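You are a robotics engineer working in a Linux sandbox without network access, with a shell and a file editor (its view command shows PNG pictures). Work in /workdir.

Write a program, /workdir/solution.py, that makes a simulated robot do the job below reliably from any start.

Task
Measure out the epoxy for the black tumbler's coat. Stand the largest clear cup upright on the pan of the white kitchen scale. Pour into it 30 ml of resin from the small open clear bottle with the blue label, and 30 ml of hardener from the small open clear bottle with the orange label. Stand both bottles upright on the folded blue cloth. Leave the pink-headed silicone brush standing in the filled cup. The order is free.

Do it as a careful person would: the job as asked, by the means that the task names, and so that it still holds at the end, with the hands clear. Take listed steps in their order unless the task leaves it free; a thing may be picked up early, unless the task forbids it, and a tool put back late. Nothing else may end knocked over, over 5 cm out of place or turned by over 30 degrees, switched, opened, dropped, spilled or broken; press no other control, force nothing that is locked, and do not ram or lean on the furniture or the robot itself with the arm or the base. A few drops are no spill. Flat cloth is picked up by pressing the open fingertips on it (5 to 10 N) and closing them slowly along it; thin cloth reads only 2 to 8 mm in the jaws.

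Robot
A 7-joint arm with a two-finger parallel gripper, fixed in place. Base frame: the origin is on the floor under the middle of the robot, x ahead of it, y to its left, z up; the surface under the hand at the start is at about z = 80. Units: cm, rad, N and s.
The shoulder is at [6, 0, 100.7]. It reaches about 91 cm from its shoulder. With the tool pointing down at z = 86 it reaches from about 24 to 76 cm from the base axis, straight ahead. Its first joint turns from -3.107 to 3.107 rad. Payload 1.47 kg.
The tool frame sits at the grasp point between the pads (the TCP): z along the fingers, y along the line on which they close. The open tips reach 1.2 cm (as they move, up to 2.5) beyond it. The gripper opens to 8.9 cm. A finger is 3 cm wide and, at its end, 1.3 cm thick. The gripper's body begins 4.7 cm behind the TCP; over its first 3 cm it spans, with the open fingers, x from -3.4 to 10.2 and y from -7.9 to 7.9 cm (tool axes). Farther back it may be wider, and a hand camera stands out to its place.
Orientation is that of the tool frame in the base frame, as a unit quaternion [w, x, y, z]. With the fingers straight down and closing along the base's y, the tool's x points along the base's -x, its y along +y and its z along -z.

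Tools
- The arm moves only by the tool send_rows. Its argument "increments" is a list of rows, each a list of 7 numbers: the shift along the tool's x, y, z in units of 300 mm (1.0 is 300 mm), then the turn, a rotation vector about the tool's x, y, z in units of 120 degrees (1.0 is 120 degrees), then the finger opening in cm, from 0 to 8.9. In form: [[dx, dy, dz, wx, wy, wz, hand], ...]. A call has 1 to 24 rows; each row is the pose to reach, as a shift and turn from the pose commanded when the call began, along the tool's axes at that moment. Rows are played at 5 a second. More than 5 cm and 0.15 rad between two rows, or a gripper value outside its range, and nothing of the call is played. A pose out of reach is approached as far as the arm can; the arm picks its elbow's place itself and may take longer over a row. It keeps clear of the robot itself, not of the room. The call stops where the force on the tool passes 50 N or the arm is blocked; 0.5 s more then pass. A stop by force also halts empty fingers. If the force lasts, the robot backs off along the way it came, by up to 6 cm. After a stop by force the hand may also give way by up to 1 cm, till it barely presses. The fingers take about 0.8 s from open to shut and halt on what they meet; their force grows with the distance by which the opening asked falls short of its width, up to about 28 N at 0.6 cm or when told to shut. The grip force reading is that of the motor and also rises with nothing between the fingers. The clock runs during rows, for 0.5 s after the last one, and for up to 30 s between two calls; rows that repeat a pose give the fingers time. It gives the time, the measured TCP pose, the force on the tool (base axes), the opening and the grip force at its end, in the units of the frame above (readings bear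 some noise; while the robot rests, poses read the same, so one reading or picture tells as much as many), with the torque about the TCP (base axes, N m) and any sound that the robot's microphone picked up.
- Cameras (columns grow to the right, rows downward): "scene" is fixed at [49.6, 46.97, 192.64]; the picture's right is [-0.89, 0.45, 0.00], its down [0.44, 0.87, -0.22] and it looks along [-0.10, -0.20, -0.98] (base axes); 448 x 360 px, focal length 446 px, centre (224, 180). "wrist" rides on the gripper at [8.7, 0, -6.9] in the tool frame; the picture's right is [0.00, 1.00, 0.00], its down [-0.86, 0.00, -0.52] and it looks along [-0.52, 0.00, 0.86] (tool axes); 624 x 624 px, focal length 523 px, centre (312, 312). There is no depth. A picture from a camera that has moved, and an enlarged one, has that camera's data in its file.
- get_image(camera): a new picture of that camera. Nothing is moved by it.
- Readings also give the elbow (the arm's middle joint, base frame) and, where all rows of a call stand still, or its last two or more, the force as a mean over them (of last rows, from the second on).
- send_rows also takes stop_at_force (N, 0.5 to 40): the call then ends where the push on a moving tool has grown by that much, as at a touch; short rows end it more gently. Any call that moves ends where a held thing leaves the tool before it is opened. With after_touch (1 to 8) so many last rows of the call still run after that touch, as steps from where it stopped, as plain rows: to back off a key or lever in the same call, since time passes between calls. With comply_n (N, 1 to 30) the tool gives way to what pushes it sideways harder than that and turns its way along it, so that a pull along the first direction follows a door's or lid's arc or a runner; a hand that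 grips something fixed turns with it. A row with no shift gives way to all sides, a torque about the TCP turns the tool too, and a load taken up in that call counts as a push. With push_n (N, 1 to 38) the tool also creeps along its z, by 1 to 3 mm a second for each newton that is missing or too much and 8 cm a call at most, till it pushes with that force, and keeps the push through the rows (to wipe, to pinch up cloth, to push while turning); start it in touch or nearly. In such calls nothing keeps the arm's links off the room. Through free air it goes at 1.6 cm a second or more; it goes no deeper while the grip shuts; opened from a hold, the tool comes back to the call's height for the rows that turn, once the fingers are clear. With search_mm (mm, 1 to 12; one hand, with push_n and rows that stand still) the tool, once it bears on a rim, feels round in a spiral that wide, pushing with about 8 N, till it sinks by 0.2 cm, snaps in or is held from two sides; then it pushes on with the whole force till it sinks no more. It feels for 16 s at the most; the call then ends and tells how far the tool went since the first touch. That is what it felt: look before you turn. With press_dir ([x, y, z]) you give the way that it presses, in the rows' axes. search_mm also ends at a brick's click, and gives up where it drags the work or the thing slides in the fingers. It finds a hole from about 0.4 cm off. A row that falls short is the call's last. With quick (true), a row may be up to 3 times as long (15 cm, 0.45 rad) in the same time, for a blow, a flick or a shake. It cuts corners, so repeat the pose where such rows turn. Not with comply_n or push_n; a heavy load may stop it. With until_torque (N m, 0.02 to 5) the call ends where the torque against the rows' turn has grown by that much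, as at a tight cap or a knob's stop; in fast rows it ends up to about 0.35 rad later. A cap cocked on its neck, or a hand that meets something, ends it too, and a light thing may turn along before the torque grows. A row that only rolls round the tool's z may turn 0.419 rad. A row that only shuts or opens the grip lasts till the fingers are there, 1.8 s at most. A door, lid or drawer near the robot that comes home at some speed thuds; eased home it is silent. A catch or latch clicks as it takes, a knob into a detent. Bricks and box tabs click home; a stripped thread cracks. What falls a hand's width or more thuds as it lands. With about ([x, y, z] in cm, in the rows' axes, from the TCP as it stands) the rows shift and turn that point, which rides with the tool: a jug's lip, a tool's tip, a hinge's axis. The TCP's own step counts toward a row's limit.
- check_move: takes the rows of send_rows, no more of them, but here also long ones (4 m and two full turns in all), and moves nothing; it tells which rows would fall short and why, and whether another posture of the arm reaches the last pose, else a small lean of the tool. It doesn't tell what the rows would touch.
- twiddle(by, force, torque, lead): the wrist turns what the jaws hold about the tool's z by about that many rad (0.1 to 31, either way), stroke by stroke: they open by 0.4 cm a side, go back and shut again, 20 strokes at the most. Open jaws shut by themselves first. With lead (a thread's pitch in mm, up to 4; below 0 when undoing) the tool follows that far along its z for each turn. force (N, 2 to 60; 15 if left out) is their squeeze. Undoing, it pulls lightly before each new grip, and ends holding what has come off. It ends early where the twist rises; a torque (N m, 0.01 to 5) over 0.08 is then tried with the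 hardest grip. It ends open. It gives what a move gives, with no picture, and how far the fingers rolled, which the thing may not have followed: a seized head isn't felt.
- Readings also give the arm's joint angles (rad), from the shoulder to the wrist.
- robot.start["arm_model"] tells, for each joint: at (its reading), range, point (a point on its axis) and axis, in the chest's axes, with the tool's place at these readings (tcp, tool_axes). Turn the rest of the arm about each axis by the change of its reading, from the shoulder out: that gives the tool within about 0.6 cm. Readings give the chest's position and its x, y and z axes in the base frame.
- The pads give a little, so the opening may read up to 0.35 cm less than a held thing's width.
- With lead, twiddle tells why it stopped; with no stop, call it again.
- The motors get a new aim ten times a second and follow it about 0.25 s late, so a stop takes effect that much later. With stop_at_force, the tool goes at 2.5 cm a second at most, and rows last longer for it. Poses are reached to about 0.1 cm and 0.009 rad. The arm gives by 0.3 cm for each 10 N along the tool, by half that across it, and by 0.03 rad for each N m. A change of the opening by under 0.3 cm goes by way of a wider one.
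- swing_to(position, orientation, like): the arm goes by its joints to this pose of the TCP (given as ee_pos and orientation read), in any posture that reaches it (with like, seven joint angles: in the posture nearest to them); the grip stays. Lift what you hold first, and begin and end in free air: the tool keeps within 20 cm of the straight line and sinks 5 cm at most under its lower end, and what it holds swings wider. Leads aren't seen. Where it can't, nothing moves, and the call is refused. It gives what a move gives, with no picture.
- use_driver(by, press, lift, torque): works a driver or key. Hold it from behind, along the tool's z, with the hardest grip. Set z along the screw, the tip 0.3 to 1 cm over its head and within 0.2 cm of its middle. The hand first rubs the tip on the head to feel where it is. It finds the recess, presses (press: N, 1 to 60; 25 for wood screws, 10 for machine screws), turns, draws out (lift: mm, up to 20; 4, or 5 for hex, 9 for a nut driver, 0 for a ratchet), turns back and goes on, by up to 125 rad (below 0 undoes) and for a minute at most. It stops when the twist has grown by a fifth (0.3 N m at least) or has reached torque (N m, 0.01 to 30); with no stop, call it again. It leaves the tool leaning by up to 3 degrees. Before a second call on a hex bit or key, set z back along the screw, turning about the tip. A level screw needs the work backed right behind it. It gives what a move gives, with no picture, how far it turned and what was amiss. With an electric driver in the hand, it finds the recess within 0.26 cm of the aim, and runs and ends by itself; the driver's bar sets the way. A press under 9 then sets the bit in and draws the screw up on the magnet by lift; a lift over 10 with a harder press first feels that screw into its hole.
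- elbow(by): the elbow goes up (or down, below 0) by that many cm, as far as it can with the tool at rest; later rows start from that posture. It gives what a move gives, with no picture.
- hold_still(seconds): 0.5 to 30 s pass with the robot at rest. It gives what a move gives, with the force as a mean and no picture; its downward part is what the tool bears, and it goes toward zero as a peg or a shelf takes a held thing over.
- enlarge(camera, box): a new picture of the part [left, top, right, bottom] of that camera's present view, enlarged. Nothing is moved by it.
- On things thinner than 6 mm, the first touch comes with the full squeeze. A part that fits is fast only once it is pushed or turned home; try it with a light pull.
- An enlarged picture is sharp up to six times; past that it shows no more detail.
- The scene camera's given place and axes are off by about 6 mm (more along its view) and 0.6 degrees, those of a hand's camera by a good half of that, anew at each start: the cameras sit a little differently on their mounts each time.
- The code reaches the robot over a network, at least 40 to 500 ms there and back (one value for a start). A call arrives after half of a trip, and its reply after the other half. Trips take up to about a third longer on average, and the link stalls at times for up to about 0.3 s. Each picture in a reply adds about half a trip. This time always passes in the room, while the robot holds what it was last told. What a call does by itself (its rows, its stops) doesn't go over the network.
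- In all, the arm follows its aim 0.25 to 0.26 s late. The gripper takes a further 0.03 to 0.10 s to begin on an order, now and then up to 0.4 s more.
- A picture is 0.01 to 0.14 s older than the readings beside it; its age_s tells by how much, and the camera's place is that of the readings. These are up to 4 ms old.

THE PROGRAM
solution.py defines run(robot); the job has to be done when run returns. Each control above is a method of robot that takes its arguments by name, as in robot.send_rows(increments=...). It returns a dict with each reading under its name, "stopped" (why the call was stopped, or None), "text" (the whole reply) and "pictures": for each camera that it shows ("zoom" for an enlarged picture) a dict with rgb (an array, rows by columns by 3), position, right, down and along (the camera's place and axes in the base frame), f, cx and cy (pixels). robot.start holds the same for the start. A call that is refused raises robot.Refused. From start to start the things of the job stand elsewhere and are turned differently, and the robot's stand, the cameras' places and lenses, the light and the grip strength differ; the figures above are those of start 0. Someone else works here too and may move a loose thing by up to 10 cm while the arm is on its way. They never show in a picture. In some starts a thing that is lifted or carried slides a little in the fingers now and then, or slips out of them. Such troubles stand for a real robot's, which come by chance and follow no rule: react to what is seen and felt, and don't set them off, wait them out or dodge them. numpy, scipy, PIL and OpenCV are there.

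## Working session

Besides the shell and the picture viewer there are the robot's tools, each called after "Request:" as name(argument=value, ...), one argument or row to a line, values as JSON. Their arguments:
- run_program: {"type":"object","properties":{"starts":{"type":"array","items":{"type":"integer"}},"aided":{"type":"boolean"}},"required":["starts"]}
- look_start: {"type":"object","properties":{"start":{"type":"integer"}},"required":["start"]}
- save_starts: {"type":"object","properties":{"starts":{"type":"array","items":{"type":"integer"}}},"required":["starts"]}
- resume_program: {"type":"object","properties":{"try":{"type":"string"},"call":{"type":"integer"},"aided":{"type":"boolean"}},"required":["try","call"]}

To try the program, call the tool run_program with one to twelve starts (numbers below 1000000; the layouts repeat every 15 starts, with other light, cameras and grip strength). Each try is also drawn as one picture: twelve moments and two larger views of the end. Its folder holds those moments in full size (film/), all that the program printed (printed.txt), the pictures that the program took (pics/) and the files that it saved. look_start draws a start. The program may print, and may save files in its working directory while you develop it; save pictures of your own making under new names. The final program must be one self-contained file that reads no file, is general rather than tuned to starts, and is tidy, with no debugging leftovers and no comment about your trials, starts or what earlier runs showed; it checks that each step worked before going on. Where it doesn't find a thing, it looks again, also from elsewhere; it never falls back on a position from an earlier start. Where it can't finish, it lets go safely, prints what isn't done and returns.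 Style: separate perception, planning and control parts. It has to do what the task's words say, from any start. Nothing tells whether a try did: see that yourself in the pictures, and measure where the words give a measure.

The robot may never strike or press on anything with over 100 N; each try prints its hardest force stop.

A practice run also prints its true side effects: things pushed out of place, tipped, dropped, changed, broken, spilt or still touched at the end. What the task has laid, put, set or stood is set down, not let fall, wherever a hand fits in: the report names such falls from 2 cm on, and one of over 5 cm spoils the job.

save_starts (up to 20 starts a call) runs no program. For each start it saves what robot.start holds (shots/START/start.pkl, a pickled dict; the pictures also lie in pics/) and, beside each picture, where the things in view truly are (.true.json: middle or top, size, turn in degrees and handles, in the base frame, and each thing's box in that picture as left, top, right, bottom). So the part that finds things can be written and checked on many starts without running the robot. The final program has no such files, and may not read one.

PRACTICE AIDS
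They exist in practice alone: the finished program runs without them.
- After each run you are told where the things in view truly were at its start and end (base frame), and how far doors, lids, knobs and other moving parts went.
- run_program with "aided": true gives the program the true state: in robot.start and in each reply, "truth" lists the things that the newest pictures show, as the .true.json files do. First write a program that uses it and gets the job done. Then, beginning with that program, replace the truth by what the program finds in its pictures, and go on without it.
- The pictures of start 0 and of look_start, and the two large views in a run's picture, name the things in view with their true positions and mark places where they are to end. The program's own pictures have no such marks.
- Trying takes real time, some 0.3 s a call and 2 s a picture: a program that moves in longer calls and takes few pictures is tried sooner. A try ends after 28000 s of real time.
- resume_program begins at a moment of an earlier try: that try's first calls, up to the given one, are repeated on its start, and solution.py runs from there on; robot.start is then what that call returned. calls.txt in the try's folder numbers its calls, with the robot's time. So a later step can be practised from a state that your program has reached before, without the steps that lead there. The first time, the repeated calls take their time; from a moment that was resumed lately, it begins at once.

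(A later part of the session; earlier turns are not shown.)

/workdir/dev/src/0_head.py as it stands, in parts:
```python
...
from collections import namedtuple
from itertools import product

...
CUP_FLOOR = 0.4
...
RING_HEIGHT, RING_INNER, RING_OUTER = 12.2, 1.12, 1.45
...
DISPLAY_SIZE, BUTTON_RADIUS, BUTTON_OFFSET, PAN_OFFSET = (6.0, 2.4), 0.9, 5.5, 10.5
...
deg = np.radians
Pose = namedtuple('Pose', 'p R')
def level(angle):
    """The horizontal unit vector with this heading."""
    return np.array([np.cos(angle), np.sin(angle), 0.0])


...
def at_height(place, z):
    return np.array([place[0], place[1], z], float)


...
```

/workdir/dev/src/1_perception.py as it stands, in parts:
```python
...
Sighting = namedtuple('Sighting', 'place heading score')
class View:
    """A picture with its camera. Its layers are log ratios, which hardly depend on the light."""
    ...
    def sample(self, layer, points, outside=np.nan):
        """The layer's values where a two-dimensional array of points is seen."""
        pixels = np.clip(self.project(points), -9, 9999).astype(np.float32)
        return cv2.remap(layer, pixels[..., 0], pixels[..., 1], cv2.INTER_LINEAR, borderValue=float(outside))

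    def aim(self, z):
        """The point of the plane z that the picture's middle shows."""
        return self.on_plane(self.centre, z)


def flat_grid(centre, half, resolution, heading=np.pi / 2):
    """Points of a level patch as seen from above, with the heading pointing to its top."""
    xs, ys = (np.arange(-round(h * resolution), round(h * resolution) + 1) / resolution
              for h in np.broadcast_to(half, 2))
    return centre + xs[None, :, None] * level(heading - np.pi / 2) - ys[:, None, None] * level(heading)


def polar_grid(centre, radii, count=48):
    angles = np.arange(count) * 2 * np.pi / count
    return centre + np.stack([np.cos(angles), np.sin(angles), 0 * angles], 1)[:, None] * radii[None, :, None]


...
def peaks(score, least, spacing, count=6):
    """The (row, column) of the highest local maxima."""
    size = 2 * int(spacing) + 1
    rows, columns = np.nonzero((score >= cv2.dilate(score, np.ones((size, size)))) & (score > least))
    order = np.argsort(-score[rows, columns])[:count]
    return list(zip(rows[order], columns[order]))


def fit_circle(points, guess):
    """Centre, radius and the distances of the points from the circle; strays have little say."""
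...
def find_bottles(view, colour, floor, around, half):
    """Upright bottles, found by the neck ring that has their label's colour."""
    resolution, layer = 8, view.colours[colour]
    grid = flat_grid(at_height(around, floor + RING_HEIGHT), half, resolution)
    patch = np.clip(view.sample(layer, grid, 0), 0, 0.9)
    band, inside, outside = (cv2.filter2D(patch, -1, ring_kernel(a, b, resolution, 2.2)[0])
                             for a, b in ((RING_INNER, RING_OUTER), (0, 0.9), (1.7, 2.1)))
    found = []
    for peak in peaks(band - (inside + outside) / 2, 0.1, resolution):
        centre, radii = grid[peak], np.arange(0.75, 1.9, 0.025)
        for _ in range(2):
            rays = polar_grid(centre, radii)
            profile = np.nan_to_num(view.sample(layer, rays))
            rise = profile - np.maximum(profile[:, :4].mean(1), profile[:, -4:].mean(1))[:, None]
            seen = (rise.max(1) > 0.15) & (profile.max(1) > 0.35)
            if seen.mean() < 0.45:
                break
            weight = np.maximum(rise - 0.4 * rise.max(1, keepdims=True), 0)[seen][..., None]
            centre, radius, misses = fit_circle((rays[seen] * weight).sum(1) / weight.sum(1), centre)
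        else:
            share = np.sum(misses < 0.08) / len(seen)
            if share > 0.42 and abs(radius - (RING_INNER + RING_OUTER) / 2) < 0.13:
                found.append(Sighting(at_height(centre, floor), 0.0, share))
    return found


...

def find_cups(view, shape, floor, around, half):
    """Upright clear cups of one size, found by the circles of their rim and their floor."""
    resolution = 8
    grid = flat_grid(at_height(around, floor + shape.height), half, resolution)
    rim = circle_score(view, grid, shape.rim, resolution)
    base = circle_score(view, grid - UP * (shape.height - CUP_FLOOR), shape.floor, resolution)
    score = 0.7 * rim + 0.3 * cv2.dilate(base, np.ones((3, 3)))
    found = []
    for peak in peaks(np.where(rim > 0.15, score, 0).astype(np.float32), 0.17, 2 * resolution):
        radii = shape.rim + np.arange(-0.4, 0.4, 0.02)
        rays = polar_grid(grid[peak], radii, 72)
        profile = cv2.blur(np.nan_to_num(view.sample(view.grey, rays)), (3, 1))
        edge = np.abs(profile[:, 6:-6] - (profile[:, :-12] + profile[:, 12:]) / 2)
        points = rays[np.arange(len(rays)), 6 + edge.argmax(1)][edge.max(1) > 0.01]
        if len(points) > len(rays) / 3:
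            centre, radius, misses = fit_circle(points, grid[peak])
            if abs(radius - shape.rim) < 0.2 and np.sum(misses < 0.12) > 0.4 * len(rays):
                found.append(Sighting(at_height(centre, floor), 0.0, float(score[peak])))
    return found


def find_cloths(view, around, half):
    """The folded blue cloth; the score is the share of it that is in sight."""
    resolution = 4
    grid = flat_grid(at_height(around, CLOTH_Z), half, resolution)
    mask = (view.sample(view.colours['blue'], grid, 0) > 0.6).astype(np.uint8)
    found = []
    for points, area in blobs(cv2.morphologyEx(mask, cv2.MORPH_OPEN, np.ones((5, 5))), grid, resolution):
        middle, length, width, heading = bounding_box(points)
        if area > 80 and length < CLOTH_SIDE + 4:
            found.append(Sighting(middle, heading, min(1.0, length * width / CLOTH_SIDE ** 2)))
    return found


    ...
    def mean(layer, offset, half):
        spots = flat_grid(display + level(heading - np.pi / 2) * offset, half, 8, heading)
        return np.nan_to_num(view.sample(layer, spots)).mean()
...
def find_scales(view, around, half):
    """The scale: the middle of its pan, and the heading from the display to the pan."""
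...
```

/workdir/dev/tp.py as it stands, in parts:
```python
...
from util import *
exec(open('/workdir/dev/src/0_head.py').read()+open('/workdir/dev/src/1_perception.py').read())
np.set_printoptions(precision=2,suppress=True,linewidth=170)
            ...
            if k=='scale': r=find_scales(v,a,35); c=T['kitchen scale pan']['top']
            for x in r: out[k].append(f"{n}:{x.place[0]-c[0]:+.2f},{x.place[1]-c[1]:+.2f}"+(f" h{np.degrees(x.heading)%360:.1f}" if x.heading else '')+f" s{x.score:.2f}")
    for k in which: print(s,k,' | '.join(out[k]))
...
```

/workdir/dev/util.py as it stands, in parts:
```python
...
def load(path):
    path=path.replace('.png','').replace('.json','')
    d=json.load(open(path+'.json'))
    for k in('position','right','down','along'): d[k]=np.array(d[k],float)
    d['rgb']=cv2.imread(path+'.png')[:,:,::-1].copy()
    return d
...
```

View /workdir/view/a.png

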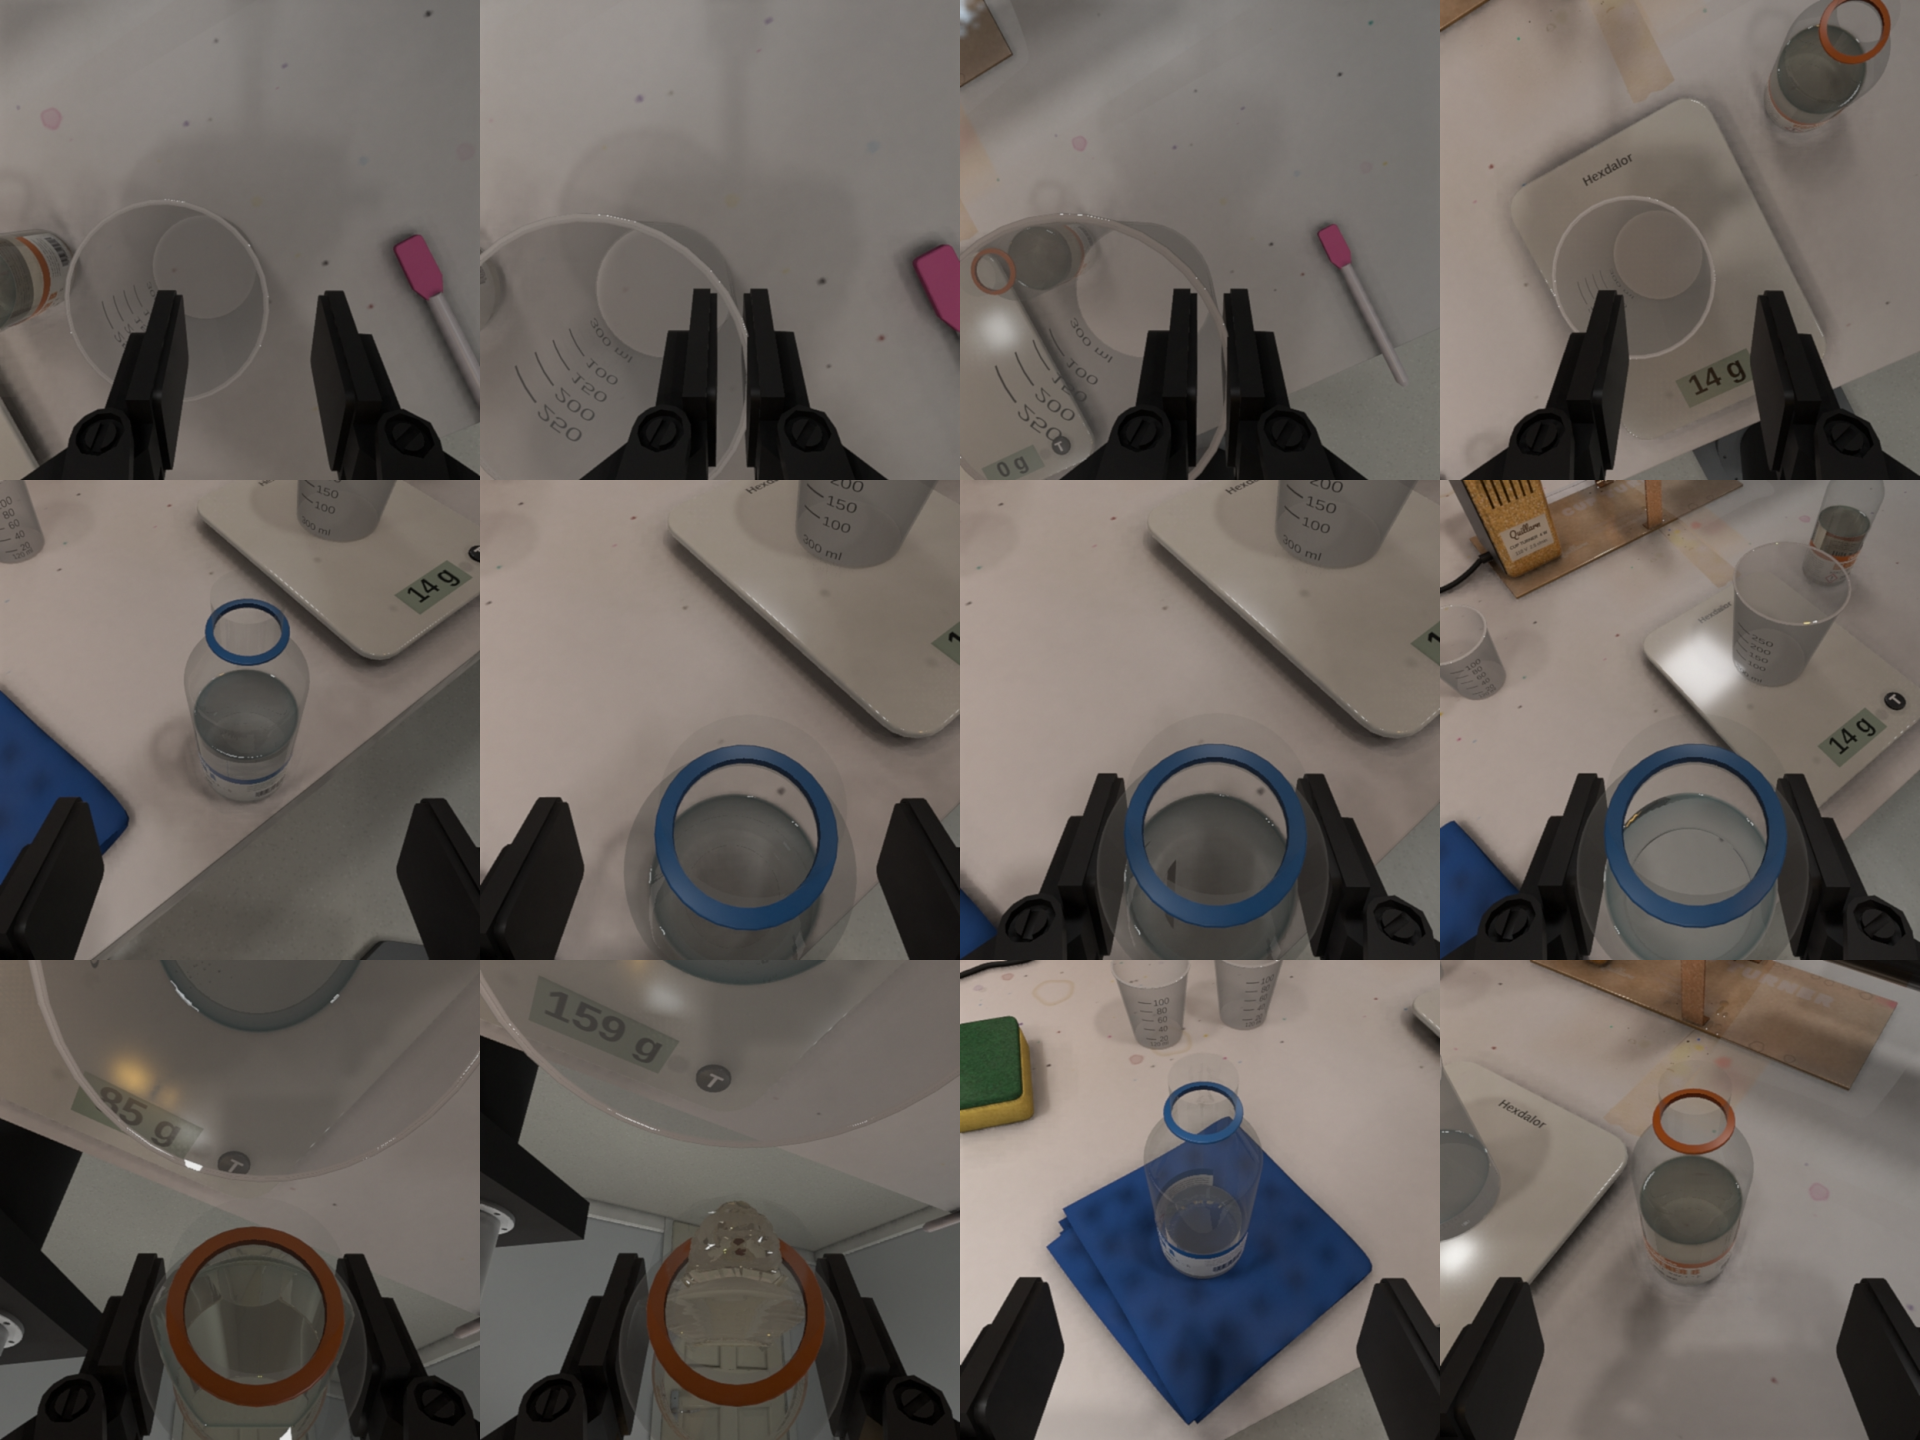

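```bash
cd /workdir; cat > dev/src/2_reading.py <<'E'


# The display's type face: 22 rows of 16 dots, in a cell of 1.2 by 1.65 cm.
GLYPHS = {
    '0': '000007e01ff03ff83c7c3c3c783c783e783e781e781e781e781e783e783e783c3c3c3c7c3ff81ff00fe00000',
    '1': '000003e00fe01fe03fe039e021e001e001e001e001e001e001e001e001e001e001e001e03ffe3ffe3ffe0000',
    '2': '000007e01ff83ffc3e3c7c3e381e003e003c007c00f801f003e007c00f801f003e003c007ffe7ffe7ffe0000',
    '3': '000007e01ff83ffc7c7c783c383c003c003c01f803f003f003fc003c001e001e781e7c3e7ffc3ffc1ff00180',
    '4': '000000f800f801f803f803f807f80f780e781e783c7838787878707cffffffff7fff00780078007800380000',
    '5': '00003ffc3ffc3ffc3c003c003c003c003ff03ffc3ffc7c3e001e001e001e001e781e7c3e3ffc1ff80ff00000',
    '6': '000003e00ff81ffc3e3c3c1c3c00780078407bf87ffc7f7c7c3e781e781e781e3c1e3c3e1ffc1ffc07f00080',
    '7': '00007ffe7ffe7ffe003e003c0038007800f000f001e001e003c003c007c0078007800f800f800f000f000000',
    '8': '000007f01ffc3ffc3c3e3c1e3c1e3c1e3e3c1ffc0ff81ffc3e3e3c1e781f781f7c1f7c1e3e7e1ffc0ff80000',
    '9': '00000fe01ff03ff87c7c783c783e781e781e783e7c3e3ffe3ffe0fde001e001c183c7c7c3ff81ff00fe00000',
    'g': '0f8e1ffe3ffe3c3e7c1e781e781e781e781e781e781e7c1e3e3e3ffe1fde031e001e181e3c3e3ffc1ff803e0',
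}
DOT, GLYPH_PITCH, TEXT_RESOLUTION, TEXT_HALF = 0.075, 1.22, 20, np.array([2.8, 1.1])


def without_shading(patch):
    return patch - cv2.GaussianBlur(patch, (0, 0), 0.25 * TEXT_RESOLUTION)


@lru_cache(maxsize=None)
def text_template(grams):
    """The display's text for this weight, dark on light, with its shading removed."""
    digits = str(grams)
    size = 0.927 if len(digits) > 2 else 1.0
    left = -(len(digits) + 0.62) * GLYPH_PITCH / 2
    cells = [(digit, left + k * GLYPH_PITCH, -0.24) for k, digit in enumerate(digits)]
    cells.append(('g', left + (len(digits) + 0.5) * GLYPH_PITCH, 0.18))
    x, y = flat_grid(np.zeros(3), TEXT_HALF, TEXT_RESOLUTION)[..., :2].astype(np.float32).transpose(2, 0, 1)
    ink = np.zeros_like(x)
    for glyph, across, down in cells:
        dots = np.unpackbits(np.frombuffer(bytes.fromhex(GLYPHS[glyph]), np.uint8)).reshape(22, 16)
        ink += cv2.remap(dots.astype(np.float32), (x / size - across) / DOT + 7.5,
                         (-y / size - down) / DOT + 10.5, cv2.INTER_LINEAR)
    return without_shading(-cv2.GaussianBlur(ink, (0, 0), 0.9))


def read_display(view, scale):
    """The grams that the scale shows, or None where the text is not clear enough."""
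    display = scale.place - PAN_OFFSET * level(scale.heading)
    grid = flat_grid(display, TEXT_HALF + 0.8, TEXT_RESOLUTION, scale.heading)
    patch = without_shading(cv2.GaussianBlur(view.sample(view.grey, grid, 0), (0, 0), 0.6))
    limit = np.percentile(np.abs(patch), 96)
    patch = np.clip(patch, -limit, limit)
    matches = [cv2.minMaxLoc(cv2.matchTemplate(patch, text_template(grams), cv2.TM_CCOEFF_NORMED))[1::2]
               for grams in range(200)]
    best, *rivals = sorted(range(200), key=lambda grams: -matches[grams][0])[:12]
    likeness, (column, row) = matches[best]
    template = text_template(best)
    text = patch[row:row + template.shape[0], column:column + template.shape[1]]
    gain = np.sum(text * template) / np.sum(template ** 2)
    leads = []
    for rival in rivals:
        difference = template - text_template(rival)
        leads.append(np.sum((text / gain - template + difference / 2) * difference) / np.sum(difference ** 2) * 2)
    return best, likeness, min(leads)


def held_ring(view, colour, hand):
    """Centre of the neck ring and axis of a held bottle, in the tool frame, or None."""
    to_tool = view.axes @ hand.R
    eye = (view.eye - hand.p) @ hand.R
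    count, labels, stats, _ = cv2.connectedComponentsWithStats((view.colours[colour] > 0.5).astype(np.uint8))
    best = None
    for k in np.nonzero(stats[1:, cv2.CC_STAT_AREA] > 2500)[0] + 1:
        hull = cv2.convexHull(np.argwhere(labels == k)[:, ::-1].astype(np.int32))[:, 0]
        hull = hull[np.all((hull > 1) & (hull < np.array(labels.shape[::-1]) - 2), 1)]
        if len(hull) < 20:
            continue
        rays = np.column_stack([(hull - view.centre) / view.focal, np.ones(len(hull))]) @ to_tool

        def axis_of(x):
            return np.array([np.cos(x[3]), 0, -np.sin(x[3])])

        def misses(x):
            hits = eye + rays * ((x[:3] - eye) @ axis_of(x) / (rays @ axis_of(x)))[:, None]
            off_grip = x[3] - np.arctan2(-x[2], x[0])
            return np.append(np.linalg.norm(hits - x[:3], axis=1) - RING_OUTER, 0.1 * off_grip)
        middle = rays.mean(0)
        guess = eye + middle * RING_OUTER / np.median(np.linalg.norm(rays - middle, axis=1))
        fit = least_squares(misses, [*guess, np.arctan2(-guess[2], guess[0])], loss='cauchy', f_scale=0.02)
        support = np.sum(np.abs(fit.fun) < 0.025)
        if support > max(18, 0.7 * len(hull)) and np.linalg.norm(fit.x[:3]) < 8 and abs(fit.x[1]) < 0.8:
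            if best is None or support > best[0]:
                best = support, fit.x[:3], axis_of(fit.x)
    return best and best[1:]
E
sed -i 's/^from itertools import product/from functools import lru_cache\nfrom itertools import product/' dev/src/0_head.py
cat > dev/to.py <<'E'
import sys; sys.path.insert(0,'/workdir/dev')
from tp import *
exec(open('/workdir/dev/src/2_reading.py').read())
sc=Sighting(np.array([50.1,35.9,81.8]),deg(45),1)
fs=sorted(glob.glob('runs/008_start0/pics/*_wrist.png'))[-25:-2]; tr=[14,14,14,15,16,17,19,20,23,25,27,30,32,36,41,45,51,56,62,67,73,79,85]
fs+=[f'runs/009_start0/pics/{n}_wrist.png' for n in (145,147,150,152,154,157,159,161,164,166)]; tr+=[85,88,93,100,110,119,129,140,150,159]
fs+=[f'runs/005_start0/pics/{n:03d}_wrist.png' for n in (10,18,24,32)]; tr+=[0,14,14,14]
def hand_of(v):
    # nominal mount
    A=np.array([[0,1,0],[-0.857,0,-0.515],[-0.515,0,0.857]]); R=v.axes.T@A
    return Pose(v.eye-R@np.array([8.7,0,-6.9]),R)
for f,t in zip(fs,tr):
    v=View(load(f)); t0=time.time(); r=read_display(v,sc); h=held_ring(v,'orange' if '009' in f[:9] else 'blue',hand_of(v))
    print(f[5:8],f[-13:-10],t,r[0],'%.2f %.2f'%r[1:],'OK' if t==r[0] else 'BAD', h and (h[0],round(np.degrees(np.arctan2(-h[1][2],h[1][0])),1)),'%.2f'%(time.time()-t0))
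for s in (1,3,4,5,6,7,8,11,12,13):
    o=[]
    for f in sorted(glob.glob(f'runs/010_start{s}/pics/*_wrist.png')):
        v=View(load(f))
        for x in find_scales(v,v.aim(82),35): r=read_display(v,x); o.append('%d %.2f %.2f'%r)
    print(s,o)
E
python3 dev/to.py
```

```text
008 059 14 14 0.91 0.98 OK (array([ 3.99,  0.25, -2.28]), np.float64(28.5)) 0.66
008 061 14 14 0.92 0.93 OK (array([ 3.99,  0.26, -2.28]), np.float64(28.6)) 0.29
008 064 14 14 0.90 0.84 OK (array([ 4.  ,  0.26, -2.28]), np.float64(28.1)) 0.36
008 067 15 15 0.90 0.96 OK (array([ 3.99,  0.26, -2.28]), np.float64(28.6)) 0.30
008 069 16 16 0.91 0.84 OK (array([ 3.99,  0.26, -2.28]), np.float64(27.9)) 0.26
008 072 17 17 0.89 0.88 OK (array([ 3.99,  0.26, -2.28]), np.float64(28.3)) 0.27
008 075 19 19 0.91 0.85 OK (array([ 3.99,  0.26, -2.28]), np.float64(28.3)) 0.26
008 077 20 20 0.93 0.83 OK (array([ 3.99,  0.26, -2.28]), np.float64(28.4)) 0.31
008 080 23 23 0.92 0.84 OK (array([ 3.99,  0.26, -2.27]), np.float64(29.0)) 0.32
008 082 25 25 0.92 0.77 OK (array([ 3.99,  0.26, -2.27]), np.float64(28.9)) 0.34
008 085 27 27 0.90 0.76 OK (array([ 3.99,  0.26, -2.28]), np.float64(28.3)) 0.33
008 087 30 30 0.92 0.78 OK (array([ 3.99,  0.26, -2.28]), np.float64(28.5)) 0.34
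008 090 32 32 0.90 0.52 OK (array([ 3.99,  0.26, -2.28]), np.float64(27.0)) 0.29
008 092 36 36 0.89 0.77 OK (array([ 3.99,  0.26, -2.27]), np.float64(27.7)) 0.34
008 095 41 41 0.90 0.92 OK (array([ 3.99,  0.26, -2.27]), np.float64(27.9)) 0.30
008 097 45 45 0.91 0.95 OK (array([ 3.99,  0.27, -2.27]), np.float64(28.0)) 0.22
008 100 51 51 0.90 0.98 OK (array([ 3.99,  0.26, -2.27]), np.float64(28.2)) 0.29
008 102 56 56 0.91 0.81 OK (array([ 3.99,  0.27, -2.27]), np.float64(27.9)) 0.30
008 105 62 62 0.92 0.78 OK (array([ 3.98,  0.27, -2.27]), np.float64(27.5)) 0.27
008 107 67 67 0.92 0.89 OK (array([ 3.98,  0.27, -2.27]), np.float64(27.0)) 0.28
008 110 73 73 0.89 0.94 OK (array([ 3.98,  0.27, -2.27]), np.float64(27.1)) 0.26
008 112 79 79 0.90 0.96 OK (array([ 3.98,  0.27, -2.27]), np.float64(27.8)) 0.26
008 115 85 85 0.92 0.77 OK (array([ 3.99,  0.27, -2.27]), np.float64(27.7)) 0.33
009 145 85 85 0.62 0.27 OK (array([ 3.78,  0.24, -2.14]), np.float64(29.3)) 0.30
009 147 88 88 0.74 0.31 OK (array([ 3.79,  0.25, -2.15]), np.float64(28.4)) 0.23
009 150 93 93 0.86 0.78 OK (array([ 3.79,  0.25, -2.15]), np.float64(27.4)) 0.29
009 152 100 100 0.90 0.63 OK (array([ 3.79,  0.25, -2.14]), np.float64(27.9)) 0.26
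009 154 110 110 0.94 0.86 OK (array([ 3.79,  0.25, -2.14]), np.float64(27.6)) 0.30
009 157 119 119 0.92 0.93 OK (array([ 3.79,  0.25, -2.14]), np.float64(27.6)) 0.28
009 159 129 129 0.92 0.82 OK (array([ 3.8 ,  0.25, -2.15]), np.float64(27.1)) 0.28
009 161 140 140 0.94 0.94 OK (array([ 3.79,  0.25, -2.14]), np.float64(28.0)) 0.29
009 164 150 150 0.93 0.93 OK (array([ 3.79,  0.26, -2.14]), np.float64(27.4)) 0.28
009 166 159 159 0.93 0.91 OK (array([ 3.79,  0.26, -2.14]), np.float64(27.8)) 0.27
005 010 0 0 0.89 0.67 OK None 0.29
005 018 14 14 0.92 0.95 OK None 0.24
005 024 14 14 0.93 0.99 OK (array([4.03, 0.26, 6.6 ]), np.float64(-69.1)) 0.29
005 032 14 14 0.92 1.00 OK (array([ 3.93,  0.25, -2.25]), np.float64(28.4)) 0.28
1 ['0 0.93 0.80', '0 0.92 0.60']
3 ['0 0.94 0.73', '0 0.93 0.88', '0 0.95 0.76']
4 ['0 0.94 0.86', '0 0.94 0.81', '0 0.93 0.80']
5 ['0 0.93 0.65', '0 0.94 0.77']
6 ['0 0.93 0.83']
7 ['0 0.93 0.86', '0 0.94 0.75', '0 0.93 0.81']
8 ['0 0.95 0.71', '0 0.95 0.80', '0 0.95 0.64']
11 ['0 0.94 0.72', '0 0.94 0.78']
12 ['0 0.93 0.77', '0 0.93 0.93', '0 0.95 0.71']
13 ['0 0.93 0.82', '172 0.27 0.28', '0 0.92 0.68', '0 0.94 0.82']
```

```bash
cd /workdir; python3 - <<'E'
s=open('dev/src/1_perception.py').read()
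a=s.index("    found = []\n    for peak in peaks(np.where(rim")
b=s.index("def find_cloths")
s=s[:a]+'''    found = []
    for peak in peaks(np.where(rim > 0.15, score, 0).astype(np.float32), 0.17, 2 * resolution):
        rays, edge = circle_edges(view, grid[peak], shape.rim, 0.3)
        centre, radius, _ = fit_circle(rays[np.arange(len(rays)), edge.argmax(1)], grid[peak])
        if abs(radius - shape.rim) < 0.18:
            shares = (circle_share(view, centre, radius),
                      circle_share(view, at_height(centre, floor + CUP_FLOOR), shape.floor))
            found.append(Sighting(at_height(centre, floor), shares[1], shares[0]))
    return found


'''+s[b:]
s=s.replace('''def find_cups(''','''def circle_edges(view, centre, radius, reach):
    """Points across a circle, ray by ray, and how sharply the picture bends at each."""
    rays = polar_grid(centre, radius + np.arange(-reach - 0.12, reach + 0.13, 0.02), 288)
    profile = cv2.blur(view.sample(view.grey, rays, 0), (3, 8))[::8]
    bend = np.abs(profile[:, 6:-6] - (profile[:, :-12] + profile[:, 12:]) / 2)
    return rays[::8, 6:-6], bend


def circle_share(view, centre, radius):
    """The share of a circle along which its edge stands out from what is near it."""
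    _, edge = circle_edges(view, centre, radius, 0.9)
    middle = edge.shape[1] // 2
    on = edge[:, middle - 5:middle + 6].max(1)
    off = np.percentile(np.delete(edge, np.s_[middle - 14:middle + 15], 1), 80, axis=1)
    return float(np.mean(on > np.maximum(2.2 * off, 0.006)))


def find_cups(''')
open('dev/src/1_perception.py','w').write(s)
t=open('dev/tp.py').read().replace('''f" h{np.degrees(x.heading)%360:.1f}"''','''f" h{x.heading if k in ('cup','small') else np.degrees(x.heading)%360:.2f}"''')
open('dev/tp.py','w').write(t)
E
python3 dev/tp.py cup;  python3 dev/tp.py small | cut -c1-600 | head -5
```

```text
1 cup 0:-31.75,+20.20 h0.06 s0.06 | 0:-49.83,+24.15 h0.11 s0.19 | 0:-9.02,+20.38 h0.03 s0.22 | 0:-44.51,+18.62 h0.17 s0.36 | 0:-31.37,+37.41 h0.06 s0.31 | 0:-35.22,+12.90 h0.06 s0.22 | 1:-35.94,+48.60 h0.06 s0.25 | 1:-68.52,+34.76 h0.14 s0.17 | 1:-43.84,+21.62 h0.11 s0.17 | 1:-31.23,+42.67 h0.11 s0.19 | 1:-43.62,+48.03 h0.14 s0.08 | 2:-27.43,+41.17 h0.06 s0.25 | 2:-24.82,+23.77 h0.08 s0.19 | 2:-29.63,+42.49 h0.14 s0.39 | 2:-40.68,+18.47 h0.03 s0.22 | 2:-19.59,+18.07 h0.08 s0.22 | 2:-28.05,+37.73 h0.06 s0.14 | 3:-16.49,+15.19 h0.11 s0.06 | 3:-15.28,-4.18 h0.14 s0.25 | 3:-24.90,+6.79 h0.25 s0.06 | 3:-14.11,+24.42 h0.28 s0.14 | 3:-22.68,+21.22 h0.06 s0.14 | 4:+0.09,+0.01 h0.83 s1.00 | 4:-10.95,-13.54 h0.03 s0.06 | 4:-6.17,-7.73 s0.08 | 4:-8.09,+1.20 h0.03 s0.14 | 4:+3.09,-7.54 s0.11 | 5:-8.65,-13.59 h0.06 s0.22 | 5:-3.26,-20.17 h0.03 s0.03 | 5:-0.27,-18.05 s0.08
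3 cup 0:-0.60,+0.23 h0.44 s1.00 | 0:-8.65,+13.69 s0.11 | 0:+16.19,+10.63 h0.06 s0.06 | 0:+8.72,+18.47 s0.14 | 0:-28.47,+16.27 h0.08 s0.19 | 1:-32.14,+23.41 s0.17 | 1:-33.30,+11.41 h0.11 s0.11 | 1:-18.09,+41.20 h0.08 s0.33 | 1:-53.11,+28.65 h0.14 s0.17 | 1:-22.47,+27.07 h0.03 s0.06 | 1:-38.07,+17.87 h0.28 s0.36 | 2:-18.73,+14.50 h0.06 s0.14 | 2:-12.68,+39.78 s0.39 | 2:-14.88,+27.66 h0.08 s0.25 | 2:-21.88,+31.89 h0.08 s0.08 | 2:-13.14,+8.22 h0.17 s0.03 | 3:+0.05,+0.10 h0.92 s1.00 | 3:-10.14,+5.14 h0.14 s0.06 | 3:-1.63,+13.78 h0.03 s0.11 | 3:-7.37,+19.03 s0.25 | 3:+2.34,+7.42 h0.17 s0.08 | 3:+5.59,-10.57 h0.08 s0.14 | 4:+0.07,-0.13 h0.86 s0.94 | 4:+3.67,-17.19 h0.19 s0.08 | 4:+5.22,-12.47 h0.06 s0.11 | 4:+10.09,-21.74 h0.22 s0.11 | 4:-5.91,-5.63 h0.22 s0.22 | 4:+10.49,-34.72 h0.06 s0.17 | 5:+4.62,-12.16 h0.11 s0.33 | 5:+14.57,-18.41 h0.03 s0.11 | 5:+12.42,-20.25 h0.03 s0.17
4 cup 0:-39.96,+9.53 h0.31 s0.08 | 0:-9.09,+14.03 h0.06 s0.03 | 0:-30.38,+7.59 h0.08 s0.19 | 0:-32.97,-12.51 h0.08 s0.08 | 0:-10.21,+0.18 s0.22 | 0:-1.27,-0.52 h0.19 s0.19 | 1:-50.76,+32.41 h0.11 s0.28 | 1:-55.27,+26.20 h0.17 s0.22 | 1:-70.29,+31.85 h0.14 s0.25 | 1:-78.44,+35.51 h0.14 s0.22 | 1:-54.77,+35.52 s0.06 | 2:-43.95,+21.60 h0.03 s0.19 | 2:-47.85,+30.92 h0.14 s0.14 | 2:-35.29,+29.03 h0.17 s0.31 | 2:-29.51,+37.58 h0.03 s0.03 | 3:-0.15,+0.24 h0.86 s0.47 | 3:-36.40,+12.67 h0.19 s0.11 | 3:-26.52,+21.18 s0.14 | 3:-27.45,+8.66 s0.08 | 3:-3.47,+2.07 h0.11 s0.33 | 4:-20.13,-7.31 h0.03 s0.25 | 4:-14.06,-13.50 h0.11 s0.17 | 4:-23.25,+6.39 s0.14 | 4:-6.91,-8.11 h0.03 s0.08 | 4:-15.09,-27.50 h0.14 s0.19 | 5:-18.87,-6.58 s0.14 | 5:-10.10,-11.19 s0.08 | 5:-14.86,-14.82 h0.08 s0.03
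5 cup 0:-0.10,+0.10 h0.58 s0.86 | 0:-8.82,-0.75 s0.25 | 0:-23.40,+1.62 h0.03 s0.31 | 0:-17.55,-4.25 h0.11 s0.28 | 0:-43.69,-2.00 h0.28 s0.06 | 0:-12.15,-23.46 h0.19 s0.22 | 1:-41.11,+65.78 h0.17 s0.44 | 1:-51.02,+75.62 h0.11 s0.22 | 1:-41.56,+68.34 h0.17 s0.33 | 1:-45.51,+45.70 h0.08 s0.25 | 1:-37.13,+61.71 s0.39 | 2:-30.69,+42.34 h0.14 s0.17 | 2:-36.46,+60.44 h0.11 s0.31 | 2:-40.50,+43.81 h0.11 s0.08 | 2:-38.45,+66.26 h0.14 s0.44 | 2:-27.05,+52.88 s0.06 | 2:-39.18,+33.44 h0.11 s0.31 | 3:+1.58,+30.49 s0.00 | 3:-28.35,+39.54 s0.14 | 3:-23.17,+34.06 h0.11 s0.14 | 3:-8.20,+40.39 h0.06 s0.11 | 3:-19.98,+43.43 h0.14 s0.14 | 3:-36.68,+31.40 h0.08 s0.17 | 4:+2.83,+26.21 s0.06 | 4:-15.99,+5.58 h0.06 s0.25 | 4:-16.93,+13.80 h0.17 s0.14 | 4:-20.63,+12.13 h0.11 s0.19 | 4:-10.15,-0.95 h0.03 s0.11 | 5:-17.20,+2.13 h0.14 s0.22 | 5:-6.62,+0.49 h0.11 s0.19 | 5:-11.18,-2.62 h0.22 s0.06
6 cup 0:+1.05,+0.41 h0.42 s0.56 | 0:+11.80,-10.32 h0.03 s0.22 | 0:-4.95,-3.13 h0.03 s0.22 | 0:+19.82,-12.46 h0.06 s0.17 | 0:+2.62,-11.29 h0.03 s0.00 | 1:-38.23,+19.80 h0.08 s0.31 | 1:-28.49,+45.70 h0.22 s0.31 | 1:-37.77,+53.73 h0.11 s0.22 | 1:-42.70,+33.66 h0.06 s0.14 | 2:-23.29,+38.61 h0.17 s0.36 | 2:-34.81,+18.44 h0.11 s0.25 | 2:-26.51,+43.42 h0.06 s0.33 | 2:-14.02,+31.22 s0.14 | 2:-26.59,+11.52 h0.06 s0.17 | 3:-0.55,-0.72 h0.61 s0.97 | 3:+14.23,+8.89 h0.03 s0.00 | 3:-16.38,+18.06 h0.03 s0.06 | 3:-9.98,+11.65 h0.08 s0.08 | 3:+4.16,+17.79 h0.06 s0.08 | 3:+0.35,+2.72 s0.11 | 4:-0.80,-0.22 h0.78 s1.00 | 4:+9.73,-11.25 h0.03 s0.17 | 4:+1.12,-10.11 h0.03 s0.06 | 4:+10.25,-7.61 h0.14 s0.19 | 4:+15.53,+5.25 h0.03 s0.08 | 4:-7.12,-7.50 h0.03 s0.03 | 5:-2.03,-17.89 h0.06 s0.19 | 5:-4.40,-19.15 h0.17 s0.06 | 5:+2.99,-23.42 h0.06 s0.11 | 5:+0.39,-13.41 h0.03 s0.19
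7 cup 0:-37.95,+19.59 s0.17 | 0:-25.59,+21.84 s0.03 | 0:-41.95,+21.15 h0.31 s0.25 | 0:-25.34,+46.46 h0.19 s0.22 | 0:-8.71,+3.30 h0.06 s0.36 | 0:-35.40,+27.13 h0.08 s0.03 | 1:-38.05,+20.25 h0.17 s0.25 | 1:-23.97,+40.18 h0.06 s0.36 | 1:-26.46,+46.21 h0.31 s0.25 | 1:-58.96,+29.87 h0.14 s0.14 | 1:-43.66,+30.55 h0.17 s0.08 | 2:-26.26,+11.76 h0.11 s0.25 | 2:-21.29,+18.32 h0.03 s0.11 | 2:-26.30,+44.50 h0.17 s0.36 | 2:-20.25,+43.08 h0.22 s0.25 | 2:-21.21,+6.77 h0.06 s0.14 | 3:-0.23,-0.26 h0.83 s0.97 | 3:-3.86,+7.07 s0.11 | 3:-15.75,+8.18 h0.14 s0.11 | 4:-2.78,-15.54 h0.03 s0.22 | 4:+3.86,-8.92 s0.06 | 4:+3.08,-21.64 h0.06 s0.14 | 4:+16.14,+4.54 h0.03 s0.11 | 4:+9.99,-12.52 h0.06 s0.08 | 5:+4.34,-21.80 s0.19 | 5:-2.58,-16.34 s0.14 | 5:-5.19,-18.79 s0.11 | 5:-1.17,-12.70 s0.08
8 cup 0:-41.69,+21.92 h0.03 s0.03 | 0:-42.86,+2.24 h0.08 s0.22 | 0:-51.82,+11.41 h0.11 s0.11 | 0:-36.56,+37.63 h0.03 s0.22 | 0:-60.91,+20.48 h0.19 s0.11 | 0:-45.94,+28.67 s0.11 | 1:-52.66,+29.55 h0.06 s0.17 | 1:-58.42,+35.24 h0.08 s0.17 | 1:-73.24,+34.77 h0.14 s0.17 | 1:-53.39,+17.21 h0.11 s0.17 | 2:-38.91,+20.63 h0.06 s0.14 | 2:-33.94,+35.77 h0.08 s0.17 | 2:-30.25,+27.84 h0.17 s0.28 | 2:-32.59,+45.87 h0.03 s0.47 | 2:-25.27,+36.42 s0.08 | 3:-0.04,-0.49 h0.78 s0.86 | 3:-30.10,+11.39 h0.06 s0.11 | 3:-21.83,+19.31 h0.06 s0.14 | 3:-27.24,+25.02 s0.28 | 3:-25.44,+2.92 h0.17 s0.11 | 3:-18.87,+6.31 h0.06 s0.00 | 4:-0.01,-0.41 h0.83 s1.00 | 4:-10.18,-15.92 h0.14 s0.08 | 4:-15.40,-10.57 h0.22 s0.03 | 4:-24.93,-0.88 h0.19 s0.03 | 4:-11.98,-26.86 h0.17 s0.03 | 4:-6.82,-7.99 s0.11 | 5:-14.25,-7.53 s0.17 | 5:-8.34,-13.67 h0.11 s0.25
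11 cup 0:-0.16,+0.06 h0.94 s0.36 | 0:-22.34,-8.03 h0.25 s0.06 | 0:-4.81,-4.95 h0.06 s0.39 | 0:-2.67,-40.79 h0.11 s0.28 | 0:-15.14,-12.59 h0.06 s0.03 | 1:-37.74,+9.88 h0.36 s0.19 | 1:-52.63,+15.22 h0.08 s0.19 | 1:-60.66,+18.84 h0.11 s0.19 | 1:-47.69,+28.57 h0.08 s0.08 | 1:-36.06,+18.42 s0.00 | 1:-43.74,+22.80 h0.08 s0.14 | 2:-25.86,+4.35 h0.17 s0.19 | 2:-19.68,+30.45 h0.06 s0.33 | 2:-16.88,+12.38 h0.11 s0.17 | 2:-25.63,+14.77 h0.03 s0.11 | 2:-20.29,-1.60 h0.17 s0.08 | 3:+0.21,-0.16 h0.69 s1.00 | 3:-17.29,-4.18 h0.06 s0.25 | 3:-9.23,+3.58 h0.06 s0.14 | 3:-14.56,+9.39 h0.03 s0.19 | 3:-4.71,-2.60 h0.22 s0.08 | 3:-10.50,-8.55 h0.08 s0.11 | 4:-2.68,-23.99 s0.22 | 4:-5.99,-16.21 h0.11 s0.25 | 4:-12.16,-15.03 s0.25 | 4:+4.17,-31.08 s0.17 | 4:+1.95,-32.47 h0.06 s0.08 | 4:+1.93,-12.16 h0.11 s0.00 | 5:-1.85,-25.54 h0.17 s0.11 | 5:+7.59,-28.19 h0.03 s0.06
12 cup 0:+0.16,-0.11 h0.75 s1.00 | 0:-13.78,+17.59 h0.11 s0.33 | 0:+14.68,+9.37 h0.17 s0.00 | 0:+5.08,+19.14 h0.08 s0.25 | 0:+7.51,+18.91 h0.03 s0.17 | 0:-10.42,+26.06 h0.03 s0.03 | 1:-28.07,+17.50 s0.42 | 1:-14.59,+39.34 h0.44 s0.14 | 1:-21.43,+43.85 h0.22 s0.36 | 1:-29.99,+40.16 s0.03 | 1:-24.51,+43.14 h0.08 s0.17 | 1:-17.54,+36.20 h0.14 s0.28 | 2:-11.43,+18.73 h0.08 s0.22 | 2:-0.51,+0.23 h0.61 s0.50 | 2:-16.94,+12.57 s0.19 | 2:-0.49,+5.03 h0.03 s0.06 | 2:-3.21,+23.01 h0.03 s0.14 | 2:-25.35,+16.51 h0.03 s0.08 | 3:-0.37,+0.06 h0.72 s1.00 | 3:+21.07,+6.15 h0.06 s0.03 | 3:+2.65,-13.22 h0.03 s0.08 | 3:+1.96,+16.31 h0.06 s0.08 | 3:+11.39,+16.23 h0.19 s0.03 | 3:-12.18,+1.89 h0.03 s0.08 | 4:+22.47,+2.65 s0.06 | 4:+3.51,-1.62 s0.06 | 4:+9.37,-23.39 s0.17 | 4:+0.80,-20.63 h0.19 s0.25 | 5:+3.51,-18.87 h0.06 s0.17 | 5:+3.20,-14.06 h0.08 s0.33 | 5:+11.27,-22.26 s0.11 | 5:-0.42,-21.00 s0.22
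13 cup 0:+0.05,+0.35 h0.47 s1.00 | 0:-14.38,+8.56 s0.03 | 0:-26.87,+3.00 h0.11 s0.31 | 0:+10.83,+2.62 h0.06 s0.03 | 0:-23.66,+20.41 h0.08 s0.19 | 0:-22.60,-1.99 h0.33 s0.19 | 1:-26.74,+39.13 h0.08 s0.31 | 1:-29.79,+30.18 s0.14 | 1:-35.71,+47.39 h0.19 s0.22 | 1:-38.09,+45.15 s0.36 | 1:-42.70,+31.87 h0.03 s0.06 | 1:-21.62,+41.06 h0.36 s0.14 | 2:-20.72,+21.67 h0.11 s0.08 | 2:-21.01,+32.09 h0.14 s0.36 | 2:-15.68,+13.89 h0.08 s0.11 | 2:-23.28,+37.60 h0.08 s0.50 | 2:-24.25,+5.26 h0.03 s0.11 | 2:-12.19,+24.16 s0.06 | 3:+0.30,-0.14 h0.75 s1.00 | 3:+16.76,+1.39 h0.06 s0.06 | 3:+7.09,+11.75 h0.11 s0.08 | 3:-7.73,+5.38 h0.11 s0.08 | 3:-12.72,+11.18 h0.08 s0.08 | 3:-21.56,+2.97 s0.31 | 4:+0.11,-0.08 h0.83 s0.86 | 4:+17.88,-1.29 h0.11 s0.00 | 4:-14.74,-7.37 h0.03 s0.08 | 4:-4.66,-19.56 h0.08 s0.17 | 4:-1.28,-3.71 h0.06 s0.17 | 4:+5.40,-29.26 s0.11 | 5:-0.71,-24.14 h0.03 s0.14 | 5:+6.12,-30.32 h0.06 s0.17 | 5:-3.69,-28.26 s0.14
2.4840664863586426
1 small 0:-0.12,-0.14 h0.42 s0.67 | 0:+19.19,-39.49 h0.06 s0.56 | 0:-14.14,-23.01 h0.19 s0.64 | 0:-9.84,-28.94 h0.11 s0.17 | 1:-5.20,+6.81 h0.56 s1.00 | 1:-0.21,+0.02 h0.69 s0.53 | 1:-40.95,-6.33 h0.36 s0.25 | 1:-33.43,-13.68 h0.17 s0.31 | 1:-18.73,+12.32 h0.03 s0.11 | 2:-0.00,+0.07 h0.69 s1.00 | 2:-5.32,+6.80 h0.94 s1.00 | 2:+4.07,-17.82 h0.11 s0.28 | 2:-6.77,-27.77 h0.08 s0.28 | 3:+26.05,-41.36 h0.19 s0.72 | 3:+2.61,-37.61 h0.28 s0.19 | 3:+14.49,-47.51 h0.36 s0.53 | 3:+11.71,-28.17 h0.19 s0.06 | 3:+27.06,-18.32 h0.06 s0.11 | 3:+16.15,-21.61 h0.19 s0.25 | 4:+27.00,-44.17 h0.22 s0.97 | 4:+14.2
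3 small 0:+48.26,+37.81 s0.00 | 0:+33.65,+36.43 h0.08 s0.39 | 0:+50.32,+25.25 h0.06 s0.64 | 0:+39.31,+53.37 h0.17 s0.33 | 0:+48.97,+16.55 h0.03 s0.03 | 0:+41.22,+28.75 h0.03 s0.33 | 1:+36.76,+73.01 h0.61 s0.67 | 1:+41.80,+66.35 h0.69 s0.61 | 1:+36.76,+52.29 h0.08 s0.36 | 1:+21.21,+39.42 h0.25 s0.25 | 1:+16.85,+43.65 h0.14 s0.31 | 1:+7.78,+52.58 h0.11 s0.28 | 2:+42.12,+66.29 h0.86 s1.00 | 2:+44.06,+61.38 s0.03 | 2:+39.30,+52.32 h0.28 s0.44 | 2:+52.88,+26.99 h0.03 s0.69 | 3:+55.08,+24.63 h0.03 s0.72 | 3:+44.70,+28.00 h0.19 s0.22 | 3:+54.77,+38.38 h0.14 s0.28 | 3:+49.06,+21.00 h0.11 s0.31 | 3:+33
4 small 0:+71.88,+15.94 s0.89 | 0:+42.22,+26.44 h0.11 s0.25 | 0:+54.61,+24.02 h0.11 s0.28 | 0:+61.06,+26.59 h0.19 s0.42 | 0:+75.60,+32.29 h0.06 s0.11 | 1:+36.63,+72.88 h0.39 s0.69 | 1:+24.60,+52.50 h0.03 s0.03 | 1:+20.94,+38.88 h0.17 s0.28 | 1:+16.66,+43.21 h0.22 s0.31 | 2:+41.91,+66.42 h0.69 s1.00 | 2:+35.25,+37.69 h0.22 s0.39 | 2:+32.31,+46.40 s0.08 | 3:+76.55,+18.21 s0.92 | 3:+58.82,+25.92 h0.36 s0.58 | 3:+44.51,+28.19 h0.11 s0.28 | 3:+55.91,+31.88 s0.11 | 3:+54.87,+38.72 h0.11 s0.17 | 3:+52.49,+27.14 h0.08 s0.00 | 4:+77.57,+15.28 h0.06 s0.92 | 4:+81.56,+19.53 h0.17 s0.39 | 4:+58.48,+27.10 
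5 small 0:+66.41,-6.77 s0.92 | 0:+52.15,+5.42 h0.06 s0.31 | 0:+76.08,-2.99 h0.19 s0.33 | 0:+72.20,-4.76 h0.39 s0.25 | 0:+64.46,-27.22 h0.06 s0.44 | 1:+33.50,+62.18 h0.83 s1.00 | 1:+38.80,+55.48 h0.92 s0.81 | 1:+14.83,+74.85 h0.14 s0.11 | 1:+24.78,+71.08 h0.08 s0.08 | 1:+20.43,+67.97 h0.14 s0.19 | 2:+38.87,+55.38 h0.72 s1.00 | 2:+33.62,+62.03 h0.92 s1.00 | 2:+43.55,+37.85 h0.36 s0.33 | 2:+33.64,+37.68 s0.11 | 2:+41.41,+52.06 h0.22 s0.08 | 3:+52.19,+29.15 h0.22 s0.08 | 3:+64.50,+35.27 s0.19 | 3:+45.17,+36.31 h0.17 s0.14 | 3:+69.37,+34.15 h0.03 s0.17 | 3:+59.12,+29.83 h0.06 s0.17 | 4:+72.07,-4.29
6 small 0:+56.26,+12.99 h0.03 s0.61 | 0:+66.23,+4.67 s0.06 | 0:+78.70,+9.24 h0.03 s0.47 | 0:+59.54,+16.30 h0.11 s0.33 | 0:+62.54,+17.75 h0.11 s0.39 | 1:+33.41,+61.37 h0.86 s1.00 | 1:+38.81,+54.63 h0.92 s0.81 | 1:+20.09,+67.32 h0.08 s0.19 | 1:+19.77,+56.91 h0.03 s0.03 | 2:+38.19,+54.72 h0.86 s1.00 | 2:+32.87,+61.42 h0.78 s1.00 | 2:+63.31,+46.46 h0.14 s0.44 | 2:+21.22,+34.34 h0.22 s0.33 | 2:+42.88,+37.27 h0.22 s0.28 | 2:+45.71,+56.41 h0.03 s0.17 | 3:+58.73,+16.76 h0.11 s0.61 | 3:+62.51,+34.14 h0.08 s0.19 | 3:+51.40,+28.83 h0.36 s0.08 | 3:+40.97,+17.79 h0.36 s0.22 | 3:+58.00,+29.51 h0.06 s0.17 | 
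```

```bash
cd /workdir; python3 - <<'E'
s=open('dev/src/1_perception.py').read()
a=s.index("        rays, edge = circle_edges(view, grid[peak]")
b=s.index("def find_cloths")
s=s[:a]+'''        rays, edge = circle_edges(view, grid[peak], shape.rim, 0.25)
        points = rays[np.arange(len(rays)), edge.argmax(1)][edge.max(1) > 0.006]
        if len(points) < len(rays) / 2:
            continue
        centre, radius, _ = fit_circle(points, grid[peak])
        top = circle_share(view, centre, radius)
        bottom = circle_share(view, at_height(centre, floor + CUP_FLOOR), shape.floor) if empty else top - 0.25
        if abs(radius - shape.rim) < 0.22 and top > 0.5 and bottom > 0.35:
            found.append(Sighting(at_height(centre, floor), 0.0, (2 * top + bottom) / 3))
    return found


'''+s[b:]
s=s.replace("def find_cups(view, shape, floor, around, half):","def find_cups(view, shape, floor, around, half, empty=True):")
s=s.replace('''found by the circles of their rim and their floor."""''','''found by the circles of the rim and, if empty, the floor."""''')
s=s.replace('''    profile = cv2.blur(view.sample(view.grey, rays, 0), (3, 8))[::8]
    bend = np.abs(profile[:, 6:-6] - (profile[:, :-12] + profile[:, 12:]) / 2)
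''','''    profile, lit = (cv2.blur(view.sample(layer, rays, 0), (3, 8))[::8] for layer in (view.grey, view.lit))
    bend = np.abs(profile[:, 6:-6] - (profile[:, :-12] + profile[:, 12:]) / 2)
    bend *= np.minimum(lit[:, :-12], lit[:, 12:]) > 0.99
''')
open('dev/src/1_perception.py','w').write(s)
E
python3 dev/tp.py cup;  python3 dev/tp.py small | cut -c1-300
```

```text
1 cup 3:+0.25,-0.21 s0.84 | 4:+0.08,+0.02 s0.94
3 cup 3:+0.05,+0.10 s0.97 | 4:+0.13,-0.29 s0.86
4 cup 3:+0.12,+0.04 s0.56 | 4:+0.25,+0.29 s0.56
5 cup 0:-0.12,+0.07 s0.81 | 4:+0.18,-0.21 s0.89
6 cup 3:-0.56,-0.72 s0.85 | 4:-0.80,-0.22 s0.93
7 cup 3:-0.23,-0.26 s0.93 | 4:-0.21,+0.13 s0.80
8 cup 3:-0.06,-0.45 s0.71 | 4:-0.01,-0.41 s0.92
11 cup 3:+0.21,-0.17 s0.88
12 cup 0:+0.15,-0.10 s0.90 | 3:-0.37,+0.06 s0.91
13 cup 0:+0.05,+0.34 s0.82 | 3:+0.30,-0.13 s0.92 | 4:+0.10,-0.08 s0.83
2.713979721069336
1 small 0:-0.14,-0.10 s0.56 | 1:-5.20,+6.80 s0.88 | 2:-0.00,+0.06 s0.90 | 2:-5.32,+6.80 s0.95 | 2:-13.98,-23.50 s0.53 | 3:+14.49,-47.46 s0.58 | 4:+14.22,-46.32 s0.65
3 small 1:+36.77,+73.06 s0.63 | 1:+42.01,+66.36 s0.57 | 2:+42.12,+66.28 s0.99 | 2:+36.83,+72.89 s0.72
4 small 1:+41.97,+66.14 s0.54 | 1:+36.65,+72.91 s0.55 | 2:+41.93,+66.39 s0.91 | 2:+36.56,+73.15 s0.67
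5 small 1:+33.51,+62.18 s0.93 | 1:+38.80,+55.48 s0.80 | 2:+38.87,+55.38 s0.91 | 2:+33.62,+62.03 s0.97 | 2:+27.18,+39.15 s0.60
6 small 1:+33.42,+61.37 s0.96 | 1:+38.80,+54.63 s0.77 | 2:+38.20,+54.71 s0.94 | 2:+32.87,+61.42 s0.92
7 small 0:+39.35,+62.77 s0.79 | 0:+33.95,+69.57 s0.79 | 1:+38.66,+62.22 s0.87 | 1:+33.32,+68.95 s0.89 | 2:+38.58,+62.18 s0.91 | 2:+33.32,+68.90 s0.96
8 small 1:+37.09,+72.53 s0.58 | 1:+42.34,+65.81 s0.52 | 2:+42.31,+65.78 s0.82
11 small 1:+36.99,+72.90 s0.58 | 1:+42.31,+66.17 s0.48 | 2:+42.29,+66.07 s0.95 | 2:+37.00,+72.81 s0.70
12 small 1:-0.41,-0.25 s0.94 | 1:-5.68,+6.41 s0.93 | 2:-0.31,-0.16 s0.97 | 2:-5.58,+6.51 s0.72
13 small 0:+38.50,+56.00 s0.64 | 1:+33.72,+62.36 s0.89 | 1:+39.05,+55.62 s0.76 | 2:+38.88,+55.55 s0.91 | 2:+33.55,+62.27 s0.97
2.082642078399658
```

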